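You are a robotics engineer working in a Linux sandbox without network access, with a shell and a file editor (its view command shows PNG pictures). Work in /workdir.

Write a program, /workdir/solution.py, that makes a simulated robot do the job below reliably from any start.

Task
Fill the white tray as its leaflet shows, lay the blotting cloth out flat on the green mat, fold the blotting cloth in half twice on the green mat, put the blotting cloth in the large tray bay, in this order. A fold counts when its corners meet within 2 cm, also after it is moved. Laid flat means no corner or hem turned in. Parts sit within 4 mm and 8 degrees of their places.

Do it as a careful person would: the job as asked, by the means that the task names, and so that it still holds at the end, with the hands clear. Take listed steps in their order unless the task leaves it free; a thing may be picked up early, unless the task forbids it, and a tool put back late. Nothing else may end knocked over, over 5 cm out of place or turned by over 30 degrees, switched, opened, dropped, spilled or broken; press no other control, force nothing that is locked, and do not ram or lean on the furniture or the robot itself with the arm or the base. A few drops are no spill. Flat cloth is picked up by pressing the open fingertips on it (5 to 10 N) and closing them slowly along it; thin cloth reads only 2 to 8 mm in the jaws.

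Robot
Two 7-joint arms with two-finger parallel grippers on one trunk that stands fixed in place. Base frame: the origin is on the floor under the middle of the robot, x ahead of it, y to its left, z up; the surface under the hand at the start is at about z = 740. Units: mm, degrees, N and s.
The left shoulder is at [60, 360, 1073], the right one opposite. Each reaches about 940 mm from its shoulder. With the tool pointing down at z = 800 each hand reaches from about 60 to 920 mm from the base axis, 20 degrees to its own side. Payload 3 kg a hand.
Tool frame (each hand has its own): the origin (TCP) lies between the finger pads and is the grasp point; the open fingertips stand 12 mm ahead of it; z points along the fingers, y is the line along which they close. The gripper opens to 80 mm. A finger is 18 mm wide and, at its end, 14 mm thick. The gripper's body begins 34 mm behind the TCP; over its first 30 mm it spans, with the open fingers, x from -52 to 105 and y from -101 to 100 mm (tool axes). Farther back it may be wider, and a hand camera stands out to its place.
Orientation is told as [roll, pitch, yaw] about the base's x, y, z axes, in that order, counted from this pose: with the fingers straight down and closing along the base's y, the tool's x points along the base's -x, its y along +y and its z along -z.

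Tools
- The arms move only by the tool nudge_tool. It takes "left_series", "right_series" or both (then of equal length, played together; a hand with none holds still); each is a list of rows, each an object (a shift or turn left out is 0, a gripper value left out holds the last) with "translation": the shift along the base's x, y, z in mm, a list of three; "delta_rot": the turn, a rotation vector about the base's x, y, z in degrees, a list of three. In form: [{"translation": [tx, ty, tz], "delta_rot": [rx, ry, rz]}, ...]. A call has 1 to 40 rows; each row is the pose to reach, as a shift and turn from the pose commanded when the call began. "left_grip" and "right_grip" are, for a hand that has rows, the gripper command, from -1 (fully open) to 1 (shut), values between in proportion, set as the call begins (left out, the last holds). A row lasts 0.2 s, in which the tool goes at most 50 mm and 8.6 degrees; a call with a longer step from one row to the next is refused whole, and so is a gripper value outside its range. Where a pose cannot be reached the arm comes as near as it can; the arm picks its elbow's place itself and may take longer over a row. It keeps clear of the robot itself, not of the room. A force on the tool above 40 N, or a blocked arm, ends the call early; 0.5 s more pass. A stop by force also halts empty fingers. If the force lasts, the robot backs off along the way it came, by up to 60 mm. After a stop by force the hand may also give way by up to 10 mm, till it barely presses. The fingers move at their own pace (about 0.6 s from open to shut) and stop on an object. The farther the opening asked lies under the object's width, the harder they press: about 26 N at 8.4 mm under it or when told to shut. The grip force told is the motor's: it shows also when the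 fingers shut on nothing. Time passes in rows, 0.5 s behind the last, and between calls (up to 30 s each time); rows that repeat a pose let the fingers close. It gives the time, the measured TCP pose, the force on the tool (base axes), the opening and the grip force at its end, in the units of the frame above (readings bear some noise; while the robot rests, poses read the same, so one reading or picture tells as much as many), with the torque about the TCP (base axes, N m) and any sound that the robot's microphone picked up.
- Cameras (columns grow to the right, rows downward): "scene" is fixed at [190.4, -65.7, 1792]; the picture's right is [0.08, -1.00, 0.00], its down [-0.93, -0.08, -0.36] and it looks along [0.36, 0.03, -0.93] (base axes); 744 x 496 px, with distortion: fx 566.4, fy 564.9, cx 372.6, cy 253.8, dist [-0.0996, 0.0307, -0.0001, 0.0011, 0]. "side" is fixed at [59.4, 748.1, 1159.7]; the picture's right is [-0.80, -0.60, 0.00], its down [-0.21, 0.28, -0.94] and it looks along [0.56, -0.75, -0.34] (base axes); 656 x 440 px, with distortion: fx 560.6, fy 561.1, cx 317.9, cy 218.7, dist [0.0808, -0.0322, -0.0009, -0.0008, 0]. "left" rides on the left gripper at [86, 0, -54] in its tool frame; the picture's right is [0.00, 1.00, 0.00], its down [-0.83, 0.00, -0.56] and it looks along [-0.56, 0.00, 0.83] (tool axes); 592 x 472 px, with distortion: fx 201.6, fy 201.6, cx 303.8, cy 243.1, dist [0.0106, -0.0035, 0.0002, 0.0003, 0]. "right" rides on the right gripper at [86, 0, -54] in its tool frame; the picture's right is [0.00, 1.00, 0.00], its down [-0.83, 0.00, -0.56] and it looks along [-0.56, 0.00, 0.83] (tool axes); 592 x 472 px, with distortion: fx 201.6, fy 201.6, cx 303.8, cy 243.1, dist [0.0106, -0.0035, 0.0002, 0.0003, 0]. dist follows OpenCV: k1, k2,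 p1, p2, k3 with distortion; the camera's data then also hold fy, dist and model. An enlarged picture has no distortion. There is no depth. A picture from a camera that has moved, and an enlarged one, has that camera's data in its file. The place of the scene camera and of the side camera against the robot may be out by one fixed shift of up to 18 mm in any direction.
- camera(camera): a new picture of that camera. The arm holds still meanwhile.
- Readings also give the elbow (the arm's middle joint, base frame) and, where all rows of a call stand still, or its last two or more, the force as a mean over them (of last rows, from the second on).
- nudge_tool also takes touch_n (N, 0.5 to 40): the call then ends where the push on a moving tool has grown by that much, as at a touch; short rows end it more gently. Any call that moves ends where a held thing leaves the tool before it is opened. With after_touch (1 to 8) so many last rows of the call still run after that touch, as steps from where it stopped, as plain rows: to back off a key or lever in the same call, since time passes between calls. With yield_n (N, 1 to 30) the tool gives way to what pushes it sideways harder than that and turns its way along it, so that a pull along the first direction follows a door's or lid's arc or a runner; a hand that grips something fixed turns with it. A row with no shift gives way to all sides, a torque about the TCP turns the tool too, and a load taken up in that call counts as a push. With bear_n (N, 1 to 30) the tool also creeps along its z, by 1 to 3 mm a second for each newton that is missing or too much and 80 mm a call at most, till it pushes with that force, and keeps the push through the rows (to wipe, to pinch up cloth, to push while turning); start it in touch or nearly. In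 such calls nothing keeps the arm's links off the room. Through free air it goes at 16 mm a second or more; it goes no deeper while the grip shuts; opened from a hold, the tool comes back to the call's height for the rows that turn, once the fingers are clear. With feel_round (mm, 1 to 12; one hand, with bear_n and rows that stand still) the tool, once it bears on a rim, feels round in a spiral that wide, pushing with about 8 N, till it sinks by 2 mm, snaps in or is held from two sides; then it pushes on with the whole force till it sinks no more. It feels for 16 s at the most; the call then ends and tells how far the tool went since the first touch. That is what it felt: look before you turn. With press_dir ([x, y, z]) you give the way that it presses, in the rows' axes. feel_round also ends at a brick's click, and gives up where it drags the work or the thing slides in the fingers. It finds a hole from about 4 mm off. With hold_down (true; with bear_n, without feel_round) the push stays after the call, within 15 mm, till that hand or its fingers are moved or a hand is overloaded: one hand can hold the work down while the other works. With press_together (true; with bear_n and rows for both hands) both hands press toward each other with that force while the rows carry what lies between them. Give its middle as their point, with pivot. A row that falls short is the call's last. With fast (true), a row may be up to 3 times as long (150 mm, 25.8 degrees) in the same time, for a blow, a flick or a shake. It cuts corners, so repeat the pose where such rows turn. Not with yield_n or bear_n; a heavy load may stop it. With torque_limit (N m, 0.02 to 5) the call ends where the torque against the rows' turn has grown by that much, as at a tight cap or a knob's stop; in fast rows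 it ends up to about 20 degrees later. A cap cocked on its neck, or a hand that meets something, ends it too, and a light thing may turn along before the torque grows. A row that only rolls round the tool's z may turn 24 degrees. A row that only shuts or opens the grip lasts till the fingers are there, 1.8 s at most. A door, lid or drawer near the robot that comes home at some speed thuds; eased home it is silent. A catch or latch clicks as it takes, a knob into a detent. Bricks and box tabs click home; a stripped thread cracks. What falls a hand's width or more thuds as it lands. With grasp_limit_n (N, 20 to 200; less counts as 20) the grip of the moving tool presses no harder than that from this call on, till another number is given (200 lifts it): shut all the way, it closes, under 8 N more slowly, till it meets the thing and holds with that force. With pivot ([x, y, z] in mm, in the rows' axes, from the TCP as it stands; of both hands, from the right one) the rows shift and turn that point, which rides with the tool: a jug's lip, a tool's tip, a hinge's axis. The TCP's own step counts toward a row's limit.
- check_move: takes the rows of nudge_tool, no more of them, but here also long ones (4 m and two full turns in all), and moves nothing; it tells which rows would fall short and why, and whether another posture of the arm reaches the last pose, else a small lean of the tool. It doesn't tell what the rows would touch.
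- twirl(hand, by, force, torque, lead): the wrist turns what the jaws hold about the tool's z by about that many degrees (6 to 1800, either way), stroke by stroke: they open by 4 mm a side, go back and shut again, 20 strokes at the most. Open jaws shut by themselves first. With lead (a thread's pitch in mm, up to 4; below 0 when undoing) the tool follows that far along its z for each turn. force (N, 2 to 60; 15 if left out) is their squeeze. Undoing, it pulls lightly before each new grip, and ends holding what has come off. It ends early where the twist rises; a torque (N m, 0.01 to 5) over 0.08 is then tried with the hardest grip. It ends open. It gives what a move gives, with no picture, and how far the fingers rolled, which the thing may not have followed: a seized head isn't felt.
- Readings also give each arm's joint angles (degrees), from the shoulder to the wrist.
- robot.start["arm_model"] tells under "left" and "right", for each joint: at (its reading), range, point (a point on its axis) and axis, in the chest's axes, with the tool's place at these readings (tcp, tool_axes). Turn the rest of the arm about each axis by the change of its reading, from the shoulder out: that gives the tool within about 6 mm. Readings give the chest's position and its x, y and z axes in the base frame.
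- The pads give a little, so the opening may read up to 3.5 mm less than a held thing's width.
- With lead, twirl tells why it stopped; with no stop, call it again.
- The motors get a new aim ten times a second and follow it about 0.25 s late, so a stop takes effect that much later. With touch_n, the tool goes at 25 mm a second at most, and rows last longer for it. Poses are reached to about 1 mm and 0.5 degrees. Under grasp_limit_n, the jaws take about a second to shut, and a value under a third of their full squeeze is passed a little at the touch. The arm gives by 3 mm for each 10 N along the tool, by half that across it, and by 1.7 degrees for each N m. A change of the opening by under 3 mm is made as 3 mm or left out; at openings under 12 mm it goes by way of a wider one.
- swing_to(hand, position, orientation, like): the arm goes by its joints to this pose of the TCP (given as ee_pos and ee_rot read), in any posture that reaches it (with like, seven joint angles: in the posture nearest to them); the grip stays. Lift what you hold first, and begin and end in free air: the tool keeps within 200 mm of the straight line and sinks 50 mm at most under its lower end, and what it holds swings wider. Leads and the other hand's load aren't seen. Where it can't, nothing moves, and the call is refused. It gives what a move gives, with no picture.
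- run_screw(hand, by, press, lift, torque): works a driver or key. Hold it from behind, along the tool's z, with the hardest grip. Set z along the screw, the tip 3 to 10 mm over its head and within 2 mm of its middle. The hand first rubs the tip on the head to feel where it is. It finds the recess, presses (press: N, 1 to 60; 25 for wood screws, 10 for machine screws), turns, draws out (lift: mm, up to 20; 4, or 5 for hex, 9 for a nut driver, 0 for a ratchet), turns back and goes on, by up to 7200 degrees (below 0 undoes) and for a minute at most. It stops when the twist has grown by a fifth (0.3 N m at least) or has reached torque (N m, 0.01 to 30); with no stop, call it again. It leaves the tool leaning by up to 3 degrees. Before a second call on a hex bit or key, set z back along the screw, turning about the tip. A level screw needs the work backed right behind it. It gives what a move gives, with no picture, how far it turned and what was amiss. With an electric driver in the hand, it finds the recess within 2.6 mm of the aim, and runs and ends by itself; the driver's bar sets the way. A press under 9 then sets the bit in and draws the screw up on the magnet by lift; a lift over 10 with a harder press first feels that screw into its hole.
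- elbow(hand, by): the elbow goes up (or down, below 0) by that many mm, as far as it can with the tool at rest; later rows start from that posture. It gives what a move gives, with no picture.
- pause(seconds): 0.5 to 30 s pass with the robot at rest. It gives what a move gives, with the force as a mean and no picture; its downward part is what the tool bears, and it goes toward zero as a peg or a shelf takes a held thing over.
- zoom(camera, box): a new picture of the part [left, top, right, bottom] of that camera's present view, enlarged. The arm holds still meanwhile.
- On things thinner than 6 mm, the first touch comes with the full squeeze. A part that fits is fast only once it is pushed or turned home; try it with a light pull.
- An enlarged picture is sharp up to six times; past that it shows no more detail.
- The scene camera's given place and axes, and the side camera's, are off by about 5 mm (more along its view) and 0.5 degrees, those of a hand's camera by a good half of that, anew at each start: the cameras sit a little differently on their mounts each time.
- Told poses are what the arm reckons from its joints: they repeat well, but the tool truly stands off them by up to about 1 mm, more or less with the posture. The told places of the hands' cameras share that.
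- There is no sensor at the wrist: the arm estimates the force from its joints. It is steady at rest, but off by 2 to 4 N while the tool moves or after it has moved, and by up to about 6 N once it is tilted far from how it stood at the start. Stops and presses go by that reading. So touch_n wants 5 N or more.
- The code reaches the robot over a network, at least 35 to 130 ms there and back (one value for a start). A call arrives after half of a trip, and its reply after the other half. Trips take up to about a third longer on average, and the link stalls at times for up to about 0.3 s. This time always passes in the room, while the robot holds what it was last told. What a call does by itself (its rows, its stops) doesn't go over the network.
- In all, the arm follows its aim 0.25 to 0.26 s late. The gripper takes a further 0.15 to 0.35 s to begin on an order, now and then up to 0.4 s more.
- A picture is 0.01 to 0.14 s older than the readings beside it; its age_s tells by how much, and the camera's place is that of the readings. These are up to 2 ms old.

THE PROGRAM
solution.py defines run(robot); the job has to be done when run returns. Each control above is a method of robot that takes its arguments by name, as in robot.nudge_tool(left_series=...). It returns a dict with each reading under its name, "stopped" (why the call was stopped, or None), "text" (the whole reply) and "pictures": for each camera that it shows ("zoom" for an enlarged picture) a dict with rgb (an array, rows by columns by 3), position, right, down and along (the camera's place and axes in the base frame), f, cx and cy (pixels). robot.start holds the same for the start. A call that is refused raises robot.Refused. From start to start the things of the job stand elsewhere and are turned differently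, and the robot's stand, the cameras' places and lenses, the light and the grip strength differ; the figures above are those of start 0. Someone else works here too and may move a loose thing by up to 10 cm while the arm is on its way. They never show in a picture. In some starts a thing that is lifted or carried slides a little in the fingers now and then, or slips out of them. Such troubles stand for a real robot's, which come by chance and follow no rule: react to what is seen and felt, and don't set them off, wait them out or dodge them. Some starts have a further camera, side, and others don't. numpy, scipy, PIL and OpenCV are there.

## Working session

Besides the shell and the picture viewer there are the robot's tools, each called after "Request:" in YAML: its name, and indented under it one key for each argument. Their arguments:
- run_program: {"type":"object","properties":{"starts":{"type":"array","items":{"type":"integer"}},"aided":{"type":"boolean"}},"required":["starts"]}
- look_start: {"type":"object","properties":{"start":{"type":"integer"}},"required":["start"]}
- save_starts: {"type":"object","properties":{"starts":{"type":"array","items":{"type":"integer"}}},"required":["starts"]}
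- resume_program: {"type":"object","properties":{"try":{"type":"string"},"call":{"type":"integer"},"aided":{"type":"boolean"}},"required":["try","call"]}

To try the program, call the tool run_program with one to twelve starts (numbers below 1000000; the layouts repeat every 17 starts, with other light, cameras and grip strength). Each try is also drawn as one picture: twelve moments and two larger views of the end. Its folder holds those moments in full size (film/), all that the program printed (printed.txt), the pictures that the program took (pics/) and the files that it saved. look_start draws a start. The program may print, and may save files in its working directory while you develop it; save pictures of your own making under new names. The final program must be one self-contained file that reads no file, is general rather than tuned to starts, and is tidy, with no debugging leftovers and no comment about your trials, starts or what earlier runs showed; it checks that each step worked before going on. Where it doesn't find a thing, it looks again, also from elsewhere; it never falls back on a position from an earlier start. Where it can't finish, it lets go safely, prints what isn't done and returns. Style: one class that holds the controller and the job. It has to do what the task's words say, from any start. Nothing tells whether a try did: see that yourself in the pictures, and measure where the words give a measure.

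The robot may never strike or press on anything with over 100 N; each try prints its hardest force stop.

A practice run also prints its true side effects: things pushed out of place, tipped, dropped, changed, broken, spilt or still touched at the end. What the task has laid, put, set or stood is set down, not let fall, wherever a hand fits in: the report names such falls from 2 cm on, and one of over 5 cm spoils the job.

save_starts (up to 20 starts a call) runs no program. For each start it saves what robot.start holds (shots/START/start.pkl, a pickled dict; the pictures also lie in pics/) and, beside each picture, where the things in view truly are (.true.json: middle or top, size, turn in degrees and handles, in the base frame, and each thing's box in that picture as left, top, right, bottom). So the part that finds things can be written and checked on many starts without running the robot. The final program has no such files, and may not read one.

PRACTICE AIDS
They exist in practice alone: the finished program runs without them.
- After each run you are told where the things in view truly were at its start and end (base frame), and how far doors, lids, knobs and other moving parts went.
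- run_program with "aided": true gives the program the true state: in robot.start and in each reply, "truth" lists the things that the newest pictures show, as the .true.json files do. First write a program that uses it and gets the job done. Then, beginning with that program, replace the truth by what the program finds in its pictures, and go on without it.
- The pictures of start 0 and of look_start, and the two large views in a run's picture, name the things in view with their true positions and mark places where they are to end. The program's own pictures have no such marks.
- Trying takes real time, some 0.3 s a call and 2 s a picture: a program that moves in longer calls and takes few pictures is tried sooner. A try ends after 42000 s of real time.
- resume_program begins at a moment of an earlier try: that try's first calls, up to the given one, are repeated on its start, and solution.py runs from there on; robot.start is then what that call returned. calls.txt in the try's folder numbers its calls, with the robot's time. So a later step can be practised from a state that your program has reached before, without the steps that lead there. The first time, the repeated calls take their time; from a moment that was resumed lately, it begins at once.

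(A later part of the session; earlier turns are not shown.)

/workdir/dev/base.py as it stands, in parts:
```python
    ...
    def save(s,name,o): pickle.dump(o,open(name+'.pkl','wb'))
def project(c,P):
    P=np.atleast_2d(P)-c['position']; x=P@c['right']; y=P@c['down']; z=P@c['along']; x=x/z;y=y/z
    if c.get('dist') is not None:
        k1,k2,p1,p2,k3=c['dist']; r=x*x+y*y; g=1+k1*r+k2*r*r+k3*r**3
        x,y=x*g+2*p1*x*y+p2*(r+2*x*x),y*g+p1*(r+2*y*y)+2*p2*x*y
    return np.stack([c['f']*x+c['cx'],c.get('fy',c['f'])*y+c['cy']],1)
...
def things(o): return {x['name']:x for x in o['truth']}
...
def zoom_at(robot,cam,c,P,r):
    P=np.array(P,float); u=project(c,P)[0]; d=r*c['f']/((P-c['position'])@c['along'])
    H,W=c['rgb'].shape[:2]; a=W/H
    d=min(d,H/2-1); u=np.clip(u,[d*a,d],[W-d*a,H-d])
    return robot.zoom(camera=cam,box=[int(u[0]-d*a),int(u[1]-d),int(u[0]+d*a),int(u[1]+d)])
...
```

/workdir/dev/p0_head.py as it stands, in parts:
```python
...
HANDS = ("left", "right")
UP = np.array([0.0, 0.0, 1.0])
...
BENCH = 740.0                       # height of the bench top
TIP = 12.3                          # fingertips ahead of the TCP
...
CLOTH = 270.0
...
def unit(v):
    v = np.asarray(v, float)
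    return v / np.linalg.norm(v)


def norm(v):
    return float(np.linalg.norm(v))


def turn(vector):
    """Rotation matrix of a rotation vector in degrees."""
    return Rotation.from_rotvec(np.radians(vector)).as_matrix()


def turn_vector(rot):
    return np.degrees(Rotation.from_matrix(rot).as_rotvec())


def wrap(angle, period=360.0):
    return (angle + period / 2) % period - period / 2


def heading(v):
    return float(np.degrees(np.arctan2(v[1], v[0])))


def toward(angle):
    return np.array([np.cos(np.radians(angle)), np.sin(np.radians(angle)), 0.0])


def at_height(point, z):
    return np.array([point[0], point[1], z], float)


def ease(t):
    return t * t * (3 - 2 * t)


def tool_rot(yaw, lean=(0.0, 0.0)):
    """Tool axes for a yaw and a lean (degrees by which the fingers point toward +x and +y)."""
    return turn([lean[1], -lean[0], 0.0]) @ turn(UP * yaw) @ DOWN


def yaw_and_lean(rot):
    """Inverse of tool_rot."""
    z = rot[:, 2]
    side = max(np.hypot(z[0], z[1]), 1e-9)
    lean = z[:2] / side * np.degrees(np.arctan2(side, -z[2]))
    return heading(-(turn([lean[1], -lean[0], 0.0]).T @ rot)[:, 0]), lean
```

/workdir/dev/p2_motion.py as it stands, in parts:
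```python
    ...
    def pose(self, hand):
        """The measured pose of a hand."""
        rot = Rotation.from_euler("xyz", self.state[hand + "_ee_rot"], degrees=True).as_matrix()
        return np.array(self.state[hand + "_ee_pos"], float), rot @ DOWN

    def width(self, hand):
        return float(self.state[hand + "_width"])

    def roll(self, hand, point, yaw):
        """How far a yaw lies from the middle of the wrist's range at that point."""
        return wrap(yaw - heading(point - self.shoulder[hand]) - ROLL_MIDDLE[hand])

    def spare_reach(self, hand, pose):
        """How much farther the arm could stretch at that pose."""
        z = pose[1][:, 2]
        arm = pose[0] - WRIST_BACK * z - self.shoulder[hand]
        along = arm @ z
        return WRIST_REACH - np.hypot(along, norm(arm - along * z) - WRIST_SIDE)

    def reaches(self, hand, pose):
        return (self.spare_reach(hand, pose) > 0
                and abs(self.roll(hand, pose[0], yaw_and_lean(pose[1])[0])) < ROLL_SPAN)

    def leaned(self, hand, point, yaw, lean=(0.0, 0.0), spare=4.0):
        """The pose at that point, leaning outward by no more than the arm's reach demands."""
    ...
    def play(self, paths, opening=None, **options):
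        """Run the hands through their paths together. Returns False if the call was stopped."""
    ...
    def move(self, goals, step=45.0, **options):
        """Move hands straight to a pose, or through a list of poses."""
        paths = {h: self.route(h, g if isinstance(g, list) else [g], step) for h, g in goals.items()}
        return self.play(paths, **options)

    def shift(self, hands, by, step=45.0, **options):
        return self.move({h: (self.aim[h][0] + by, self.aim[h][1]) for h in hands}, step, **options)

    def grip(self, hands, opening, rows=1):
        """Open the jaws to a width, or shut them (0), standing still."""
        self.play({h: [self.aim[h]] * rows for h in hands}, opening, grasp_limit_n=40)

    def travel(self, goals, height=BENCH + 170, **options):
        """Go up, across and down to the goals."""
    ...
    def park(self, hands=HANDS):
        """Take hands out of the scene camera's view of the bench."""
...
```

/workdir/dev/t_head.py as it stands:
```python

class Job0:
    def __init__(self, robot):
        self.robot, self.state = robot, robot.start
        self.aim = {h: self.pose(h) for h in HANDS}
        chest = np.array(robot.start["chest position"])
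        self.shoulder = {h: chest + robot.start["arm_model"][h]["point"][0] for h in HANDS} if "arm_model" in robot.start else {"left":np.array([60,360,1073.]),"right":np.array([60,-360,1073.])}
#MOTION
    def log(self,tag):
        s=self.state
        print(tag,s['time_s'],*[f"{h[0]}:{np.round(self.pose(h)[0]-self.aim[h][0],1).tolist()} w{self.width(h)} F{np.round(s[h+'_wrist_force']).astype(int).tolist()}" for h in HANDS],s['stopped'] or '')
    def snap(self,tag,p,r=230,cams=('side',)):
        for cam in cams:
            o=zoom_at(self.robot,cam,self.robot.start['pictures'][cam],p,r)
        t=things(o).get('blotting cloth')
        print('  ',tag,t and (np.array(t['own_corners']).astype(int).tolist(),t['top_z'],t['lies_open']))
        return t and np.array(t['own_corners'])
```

View /tmp/a.png

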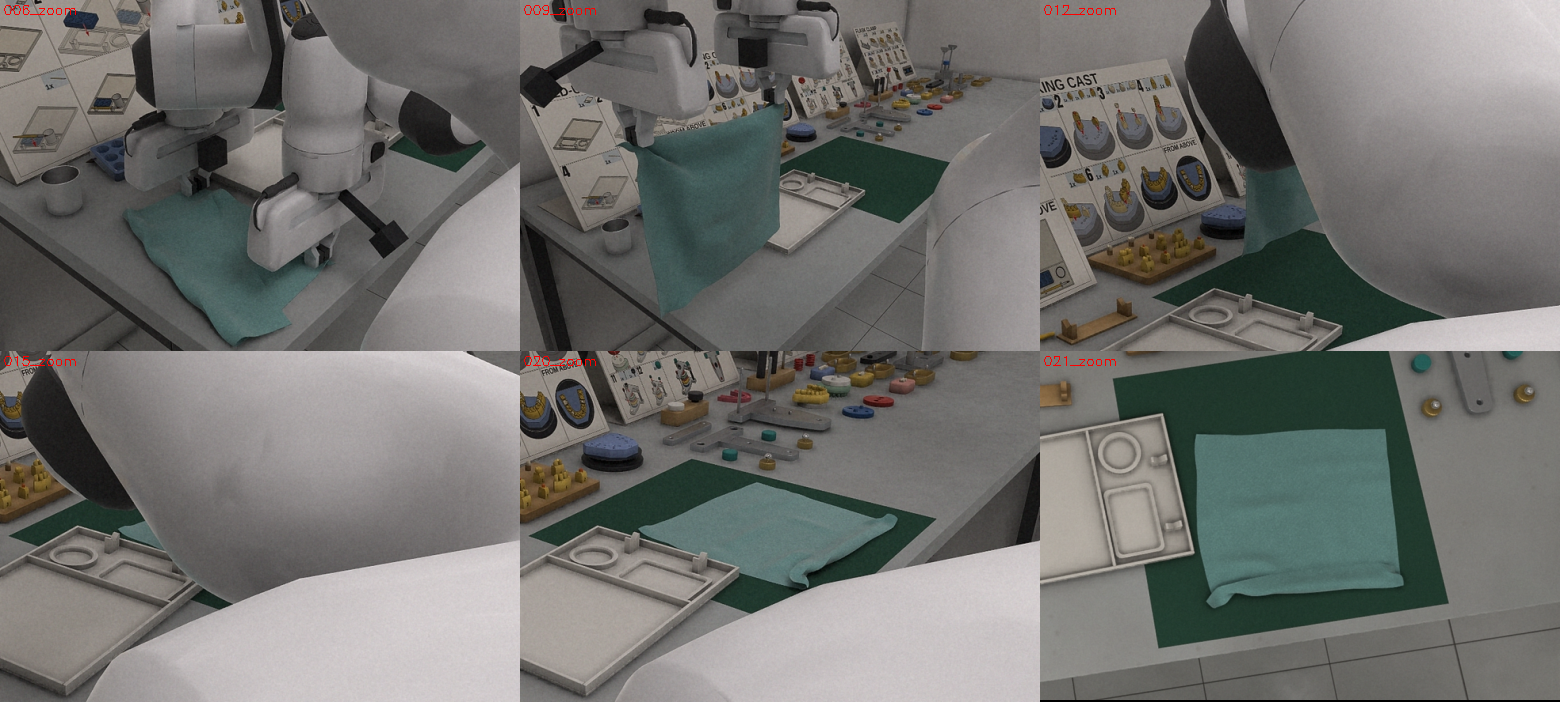

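```bash
cd /workdir
cat > dev/p1_shapes.py <<'E'
def placed(x, y, yaw, z=BENCH):
    """The pose of a thing that stands level."""
    return np.array([x, y, z], float), turn(UP * yaw)


def carry(pose, points):
    """Points of a thing's own frame, in the base frame."""
    return np.asarray(points, float) @ pose[1].T + pose[0]


def local(pose, points):
    return (np.asarray(points, float) - pose[0]) @ pose[1]


def chain(a, b):
    """Pose b, given in the frame of pose a, in the base frame."""
    return carry(a, b[0]), a[1] @ b[1]


def inverse(pose):
    return -pose[0] @ pose[1], pose[1].T


def line(a, b, step=4.0):
    """Points along a line, each followed by the line's direction."""
    a, b = np.array(a, float), np.array(b, float)
    count = max(2, int(round(norm(b - a) / step)) + 1)
    return np.c_[np.linspace(a, b, count), np.tile(unit(b - a), (count, 1))]


def rectangle(length, width, z, centre=(0.0, 0.0), step=4.0, trim=0.0):
    """A level rectangle, run round anticlockwise."""
    corners = np.array([[-1, -1, 0], [1, -1, 0], [1, 1, 0], [-1, 1, 0]]) * [length / 2, width / 2, 0]
    corners = corners + [*centre, z]
    sides = zip(corners, np.roll(corners, -1, axis=0))
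    return np.vstack([line(a + trim * unit(b - a), b - trim * unit(b - a), step) for a, b in sides])


def circle(radius, z, centre=(0.0, 0.0), count=40):
    angle = np.arange(count) * 2 * np.pi / count
    c, s = np.cos(angle), np.sin(angle)
    return np.c_[centre[0] + radius * c, centre[1] + radius * s, 0 * c + z, -s, c, 0 * c]


def hull_points(*outlines):
    return np.vstack(outlines)[:, :3]


# The things in their own frames (origin in the middle of the underside).
TRAY_SIZE, TRAY_FLOOR, TRAY_WALL = (204.0, 310.0), 4.0, 13.7
POCKET, RING, BAY = (-40.0, -84.0), (58.0, -84.0), (0.0, 54.0)
MAT_SIZE = (390.0, 400.0)
LEAFLET_SLOPE = 0.565
SOLIDS = {
    "tray": hull_points(
        rectangle(204, 310, TRAY_WALL), rectangle(196, 302, TRAY_WALL),
        rectangle(196, 4, TRAY_WALL, (0, -45)), rectangle(98, 68, 8.5, POCKET), circle(30, 10.5, RING),
        *(rectangle(8, 25, z, (u, -134.5)) for u in (-60, 35) for z in (15, 25))),
    "plate": hull_points(*(rectangle(85, 55, z) for z in (5, 15)), rectangle(55, 28, 15)),
    "cup": hull_points(*(circle(22.5 + z / 20, z) for z in (10, 20, 30, 40, 50)), circle(12, 50)),
    "rest": hull_points(rectangle(115, 32, 7),
                        *(rectangle(10, 30, z, (u, 0)) for u in (-47, 47) for z in (15, 25))),
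    "brush": hull_points(*(line((-85, y, z), (85, y, z)) for y, z in ((-4, 0), (4, 0), (0, 4), (0, -4)))),
    "leaflet": hull_points(*(line((z * LEAFLET_SLOPE, -210, z), (z * LEAFLET_SLOPE, 210, z), 8)
                             for z in range(0, 265, 8))),
}


def gripper_boxes(opening):
    """The gripper as boxes (low corner, high corner) in its tool frame, for y >= 0; fingers first."""
    half = opening / 2
    return np.array([
        [[-9, half, -24], [9, half + 14.5, TIP]],
        [[-11, half, -36], [11, half + 26, -24]],
        [[-15, 0, -43], [15, 98, -35]],
        [[-20, 0, -113], [20, 103, -43]],
        [[-56, 0, -86], [-20, 20, -46]],
        [[20, 0, -90], [110, 14, -50]],
        [[-50, 0, -260], [50, 50, -113]]], float)


def clearance(pose, opening, points):
    """Least distance between the gripper and the points; negative where they reach into it."""
    near = local(pose, points)
    near = near[(np.abs(near[:, :2]) < 150).all(axis=1)]
    if not len(near):
        return 40.0
    near[:, 1] = np.abs(near[:, 1])
    boxes = gripper_boxes(opening)
    gaps = np.maximum(boxes[:, None, 0] - near, near - boxes[:, None, 1])
    inside = gaps.max(axis=2)
    return min(40.0, float(np.where(inside < 0, inside, np.linalg.norm(gaps.clip(0), axis=2)).min()))


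def lowest(pose, opening):
    """Heights of the fingers' lowest point and of the body's."""
    boxes, up = gripper_boxes(opening), pose[1][2] * [1, 1, 1]
    up[1] = -abs(up[1])
    heights = pose[0][2] + np.minimum(boxes[:, 0] * up, boxes[:, 1] * up).sum(axis=1)
    return heights[0], heights[1:].min()


E
cat > dev/b0.sh <<'E'
#!/bin/bash
python3 - "$1" <<'P'
import sys
b=open('dev/base.py').read(); b=b[b.index('def project'):]
t=open(sys.argv[1]).read().replace('#HEAD',open('dev/t_head.py').read()).replace('#MOTION',open('dev/p2_motion.py').read())
open('solution.py','w').write(open('dev/p0_head.py').read()+open('dev/p1_shapes.py').read()+b+t)
P
python3 -m py_compile solution.py
E
cat > dev/t_cloth3.py <<'E'
#HEAD
    def free_mat(self,tray):
        return carry(tray,SOLIDS['tray'])[:,1].min()-(self.mat[1]-200)
    def make_room(self,C):
        tray=self.tray; edge=line(C[1],C[2])[:,:3]; best=None
        def gap(t,P): return np.linalg.norm((np.abs(local(t,P)[:,:2])-[102,155]).clip(0),axis=1).min()
        for dy in range(-40,41,5):
            for da in range(-20,21,5):
                t=(tray[0]+[0,dy,0],turn(UP*da)@tray[1])
                cost=max(0,305-self.free_mat(t))+2*max(0,22-gap(t,edge))+2*max(0,35-gap(t,C[1:3]))+.1*abs(dy)+.3*abs(da)+3*bool(dy or da)
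                if best is None or cost<best[0]: best=cost,t,dy,da
        print('room',best[2:],round(self.free_mat(best[1])))
        if not any(best[2:]): return
        G=[]
        for p,yaw in (((0,153,0),0),((100,40,0),90),((-100,40,0),90)):
            for h in HANDS:
                for f in (0,180):
                    g=(np.array(p)+UP*(6.5+TIP),tool_rot(yaw+f)); a,b=chain(tray,g),chain(best[1],g)
                    if self.reaches(h,a) and self.reaches(h,b): G.append((-norm(b[0]-a[0])+.1*abs(self.roll(h,a[0],yaw_and_lean(a[1])[0])),h,a,b))
        _,h,a,b=min(G,key=lambda g:g[0])
        self.travel({h:(a[0]+UP*20,a[1])},opening=24); self.move({h:a},8); self.grip([h],0); self.move({h:b},6); self.log('slid')
        self.grip([h],24); self.shift([h],UP*40); self.park()
        t=things(zoom_at(self.robot,'scene',self.robot.start['pictures']['scene'],a[0],300))['build-up tray']
        self.tray=placed(*t['centre'][:2],t['yaw']); print('tray err',np.round(self.tray[0]-best[1][0]),np.round(turn_vector(self.tray[1]@best[1][1].T)[2]))
    def pinch(self,poses,layers,w):
        z=BENCH+TIP+layers*1.0; Z={}
        for h,(p,r) in poses.items():
            Z[h]=BENCH+layers-(lowest((p*0,r),w)[0])
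            self.travel({h:(at_height(p,Z[h]+10),r)},opening=w)
            if norm(self.pose(h)[0]-at_height(p,Z[h]+10))>3: print('SHORT',h,self.pose(h)[0],p,self.state['text'][-200:]); raise Unfinished
        self.move({h:(at_height(p,Z[h]-2.3),r) for h,(p,r) in poses.items()},step=4)
        self.move({h:(at_height(p,self.pose(h)[0][2]-3),r) for h,(p,r) in poses.items()},step=4)
        self.grip(list(poses),0); self.grip(list(poses),0,2); print('shut',[self.width(h) for h in poses])
        if min(self.width(h) for h in poses)<.5: self.snap('miss',p,80,('scene',)); raise Unfinished
    def release(self,outs,mode,e):
        A=dict(self.aim); W=max(16,self.width(list(outs)[0])+12)
        self.play({h:[(A[h][0]+o*d,A[h][1]) for d in (0,2,6,8)] for h,o in outs.items()},W)
        if mode=='out': self.move({h:(A[h][0]+o*(e+4)+UP*40,A[h][1]) for h,o in outs.items()},12)
        else: self.move({h:[(A[h][0]+o*(e+24),A[h][1]),(A[h][0]+o*(e+30)+UP*40,A[h][1])] for h,o in outs.items()},9)
    def seq(self,S):
        if not self.play({h:[s[h] for s in S] for h in S[0]}): self.log('STOP'); raise Unfinished
        if max(norm(self.pose(h)[0]-S[-1][h][0]) for h in S[0])>6: print('SHORT',self.state['text'][-250:]); raise Unfinished
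        if min(self.width(h) for h in S[0])<.5: self.log('LOST'); raise Unfinished
    def run(self):
        T=things(self.robot.start); self.park()
        T.update(things(self.robot.camera(camera='scene'))); C=np.array(T['blotting cloth']['own_corners'],float)
        self.mat=m=np.array(T['green mat']['top']); tr=T['build-up tray']; self.tray=placed(*tr['centre'][:2],tr['yaw'])
        key=min(VARIANTS,key=lambda k:norm(np.array(k)-C[2][:2])+abs(k[2]-tr['yaw']) if False else norm(np.array(k[:2])-C[2][:2])+abs(wrap(k[2]-tr['yaw'])))
        phi,e,w,mode,zr=VARIANTS[key]; print('variant',VARIANTS[key])
        self.make_room(C)
        c,s=np.cos(np.radians(phi)),np.sin(np.radians(phi)); a=e-w/2
        inn,along=(a,12) if phi==0 else (a*c,a*s); held=e if phi==0 else e*c; al=12 if phi==0 else e*s
        def yaw(h,ang): return ang+phi if h=='right' else ang-180-phi
        def corner_pose(h,P,ang):
            t=toward(ang)*(1 if h=='right' else -1); p=at_height(P+inn*toward(ang-90)+along*t,BENCH+TIP); y=yaw(h,ang)
            for lean in sorted(np.arange(-20,21,2.),key=abs):
                g=(p,tool_rot(y,lean*toward(y)[:2]))
                if self.spare_reach(h,g)>4: return g
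        ang=heading(C[1]-C[2])%360; t=toward(ang)
        self.pinch({'left':corner_pose('left',C[1],ang)},1,w)
        back=next(b for b in range(0,200,10) if corner_pose('right',C[2]+t*b,ang))
        if back:
            back+=15; A=self.aim['left']
            self.seq([{'left':(A[0]+t*back*k+UP*(5+6*k),A[1])} for k in ease(np.arange(1,9)/8)])
            C=self.snap('drawn %d'%back,C[2],200,('scene',)); ang=heading(C[1]-C[2])%360
        g=corner_pose('right',C[2],ang); print('clear',round(clearance(g,w,carry(self.tray,SOLIDS['tray']))),'lean',np.round(yaw_and_lean(g[1])[1]))
        self.pinch({'right':g},1,w)
        for h in HANDS: self.robot.zoom(camera=h,box=[234,260,374,372])
        SP=CLOTH-2*al-4
        def pair(mid,ang,span=SP,lean=0,extra=None):
            d=toward(ang); l=lean*toward(ang-90)[:2]
            return {h:self.leaned(h,mid+k*d*span/2,yaw(h,ang),l+(extra[h] if extra else 0)) for h,k in(('right',-1),('left',1))}
        L,R=self.aim['left'][0],self.aim['right'][0]; mid=(L+R)/2; s0=norm((L-R)[:2]); ln={h:yaw_and_lean(self.aim[h][1])[1] for h in HANDS}
        H=1085; top=at_height(mid+30*toward(ang-90)*0,H)
        self.seq([pair(mid+k*(top-mid)+UP*4*(1-k),ang,s0+(SP-s0)*min(1,3*k),0,{h:ln[h]*(1-k) for h in HANDS}) for k in ease(np.arange(1,15)/14)])
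        self.snap('lifted',top-UP*120,260,('scene',))
        ymin=carry(self.tray,SOLIDS['tray'])[:,1].min(); yl=min(max(ymin-25,m[1]-200+CLOTH+5),m[1]+185); xn=m[0]-195+20
        hang=CLOTH-held; drag=25
        goal=np.array([xn+CLOTH+drag,yl-CLOTH/2,H]); S=[]
        for k in ease(np.arange(1,25)/24): S.append(pair(top+(goal-top)*[k**2,k,k],ang+(90-ang)*min(1,1.6*k),SP,35*k))
        z0=BENCH+TIP+hang+8; z1=BENCH+TIP+zr; x1=xn+held-zr
        for k in (0,.3,.7,1): S.append(pair(goal+(z0-H)*k*UP,90,SP,35))
        self.seq(S); S=[]
        for k in np.arange(1,21)/20: S.append(pair(np.array([goal[0]+k*(x1+10-goal[0]),goal[1],z0+k*(z1+8-z0)]),90,SP,35*(1-k)))
        for k in (.4,.8,1): S.append(pair(np.array([x1+10*(1-k),goal[1],z1+8*(1-k)]),90))
        self.seq(S); ctr=np.array([xn+130,goal[1],760])
        self.release({'right':toward(180+phi),'left':toward(180-phi)},'out',held); self.park()
        C=self.snap('flat',ctr,190,('scene',)); print('wanted',xn,round(yl))
        # first fold
        ang=heading(C[1]-C[2]); n=toward(ang-90)
        self.pinch({'right':corner_pose('right',C[2],ang),'left':corner_pose('left',C[1],ang)},1,w)
        mid=at_height((self.aim['left'][0]+self.aim['right'][0])/2,z1); s0=norm(self.aim['left'][0]-self.aim['right'][0])
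        back=next(b for b in range(0,200,5) if b>=100 or self.spare_reach('left',(at_height(C[0]-n*(held+b)-toward(ang)*al,z1),tool_rot(0)))>8)
        if back:
            self.seq([pair(mid+UP*(4+back*.3*k)-n*back*k,ang,s0) for k in ease(np.arange(1,7)/6)]); C=self.snap('drawn %d'%back,ctr,200,('scene',))
        ang2=heading(C[0]-C[3]); n=toward(ang2-90)
        end=at_height((C[0]+C[3])/2-n*(held-zr),z1+1); a=(self.aim['left'][0]+self.aim['right'][0])/2+UP*4
        self.seq([pair(a+k*(end-a)+UP*75*np.sin(np.pi*k)**.8,ang+(ang2-ang)*k,s0) for k in ease(np.arange(1,21)/20).clip(0,1-1e-9)])
        self.snap('held',ctr,190,('scene',))
        for h in HANDS: self.robot.zoom(camera=h,box=[204,230,404,390])
        self.release({h:n for h in HANDS},mode,held); self.park()
        C=self.snap('fold1',ctr,190,('scene',)); print('gaps',np.round(C[1]-C[0]),np.round(C[2]-C[3]))
        # second fold, right edge to left edge
        R=(C[2]+C[3])/2; L=(C[0]+C[1])/2; t=unit(at_height(L-R,0)); n=np.cross(t,UP); y=heading(t)-90
        e2,w2=(e+4,w+4) if phi==0 else (26,26)
        self.pinch({'right':(R-n*55+t*(e2-w2/2),tool_rot(y))},2,w2)
        a=self.aim['right'][0]+UP*5; end=at_height(L-n*55-t*(e2-zr),z1+4)
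        self.seq([{'right':(a+k*(end-a)+UP*75*np.sin(np.pi*k)**.8,tool_rot(y))} for k in ease(np.arange(1,21)/20).clip(0,1-1e-9)])
        self.snap('held',ctr,190,('scene',))
        self.release({'right':t},mode,e2); self.park()
        C=self.snap('fold2',ctr,190,('scene',))
        # packet
        e3,w3=e2+6,w2+6
        self.pinch({'right':(C.mean(0)-n*55-t*(e3-w3/2),tool_rot(y))},4,w3)
        self.shift(['right'],UP*170-t*60,15); self.snap('up',self.aim['right'][0]-UP*80,150,('scene',)); self.robot.camera(camera='right')
        a=self.aim['right'][0]-t*60; self.move({'right':[(at_height(a,BENCH+TIP+115),tool_rot(y)),(at_height(a+t*115,z1+4),tool_rot(y))]},12)
        self.release({'right':t},'out',e3); self.park()
        C=self.snap('moved',ctr,190,('scene',))
VARIANTS={(655,198,110):(0,14,16,'out',4),(707,168,-157):(0,18,20,'out',4),(705,148,15):(0,22,24,'sweep',4),(535,93,174):(0,10,14,'out',4),
 (706,215,-88):(0,26,22,'sweep',4),(655,198,85):(0,20,14,'sweep',4),(704,251,-89):(45,24,20,'out',4),(688,95,-156):(0,18,30,'sweep',4),
 (635,204,-91):(0,18,20,'sweep',4),(682,142,-14):(45,20,22,'out',4),(655,98,89):(0,22,24,'sweep',8),(668,263,91):(45,32,24,'sweep',4)}
def run(robot):
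    try: Job0(robot).run()
    except Unfinished: pass
E
bash dev/b0.sh dev/t_cloth3.py; grep -n "own_corners" runs/008_start15/printed.txt | head -3; cat runs/008_start15/printed.txt | cut -c1-200 | head -20
```

```text
over 6.5 l:[-0.0, -0.4, 0.1] w26.5 F[0, -2, 1] r:[0.3, 0.2, 0.0] w26.5 F[2, -1, 1] 
pressed 8.4 l:[0.2, -0.3, 2.6] w26.5 F[0, -1, 6] r:[0.9, 0.3, 2.5] w26.5 F[3, -2, 6] 
shut 10.4 l:[0.4, -0.5, 2.7] w8.3 F[0, -1, 7] r:[0.9, 0.2, 2.5] w1.4 F[2, -2, 6] 
   pinched ([[355, 191, 741], [377, 82, 740], [635, 75, 740], [583, 84, 754]], 755.0, 0.58)
lifted 16.1 l:[0.1, 0.1, 0.2] w1.6 F[1, 0, -1] r:[0.5, -0.3, 0.1] w1.4 F[0, 0, -3] 
   lifted ([[467, 57, 812], [465, 76, 1038], [458, 346, 1046], [459, 318, 792]], 1052.0, 0.16)
carried 22.0 l:[0.0, 0.4, -0.1] w1.6 F[1, -3, 0] r:[0.0, -0.2, -0.6] w1.4 F[2, -2, 3] 
   carried ([[653, -559, 809], [667, -543, 1046], [662, -276, 1052], [659, -296, 797]], 1053.0, 0.16)
laid 27.9 l:[-0.4, -0.4, 0.5] w1.6 F[1, -2, 0] r:[0.1, -0.1, 0.4] w1.4 F[3, -1, 1] 
   laid ([[616, -573, 741], [412, -543, 742], [408, -275, 747], [648, -307, 744]], 756.0, 0.85)
   flat ([[616, -573, 741], [423, -545, 742], [412, -277, 755], [648, -308, 744]], 755.0, 0.84)
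wanted 372.0 -283.4653268516149
over 41.2 l:[-0.6, -0.1, 0.4] w25.8 F[0, 0, 1] r:[0.0, 0.4, 0.3] w26.2 F[1, 0, 1] 
pressed 43.7 l:[0.5, -0.4, 2.6] w25.8 F[0, 0, 5] r:[1.0, -0.1, 2.6] w25.3 F[4, 0, 8] 
shut 49.2 l:[0.2, -0.5, 2.6] w3.2 F[-1, 0, 7] r:[-0.1, -0.3, 2.5] w0.0 F[2, -2, 8] 
back 120
   drawn ([[576, -517, 741], [392, -532, 742], [314, -285, 768], [555, -271, 747]], 794.0, 0.8)
over 55.7 l:[-0.3, -0.7, 5.8] w1.6 F[-3, 1, 13] r:[-0.2, 0.0, -0.4] w0.0 F[1, -2, 2] 
   folded held ([[570, -520, 741], [389, -481, 742], [516, -274, 741], [556, -273, 741]], 770.0, 0.53)
   fold1 ([[570, -520, 741], [389, -482, 742], [516, -274, 741], [556, -273, 741]], 769.0, 0.53)
```

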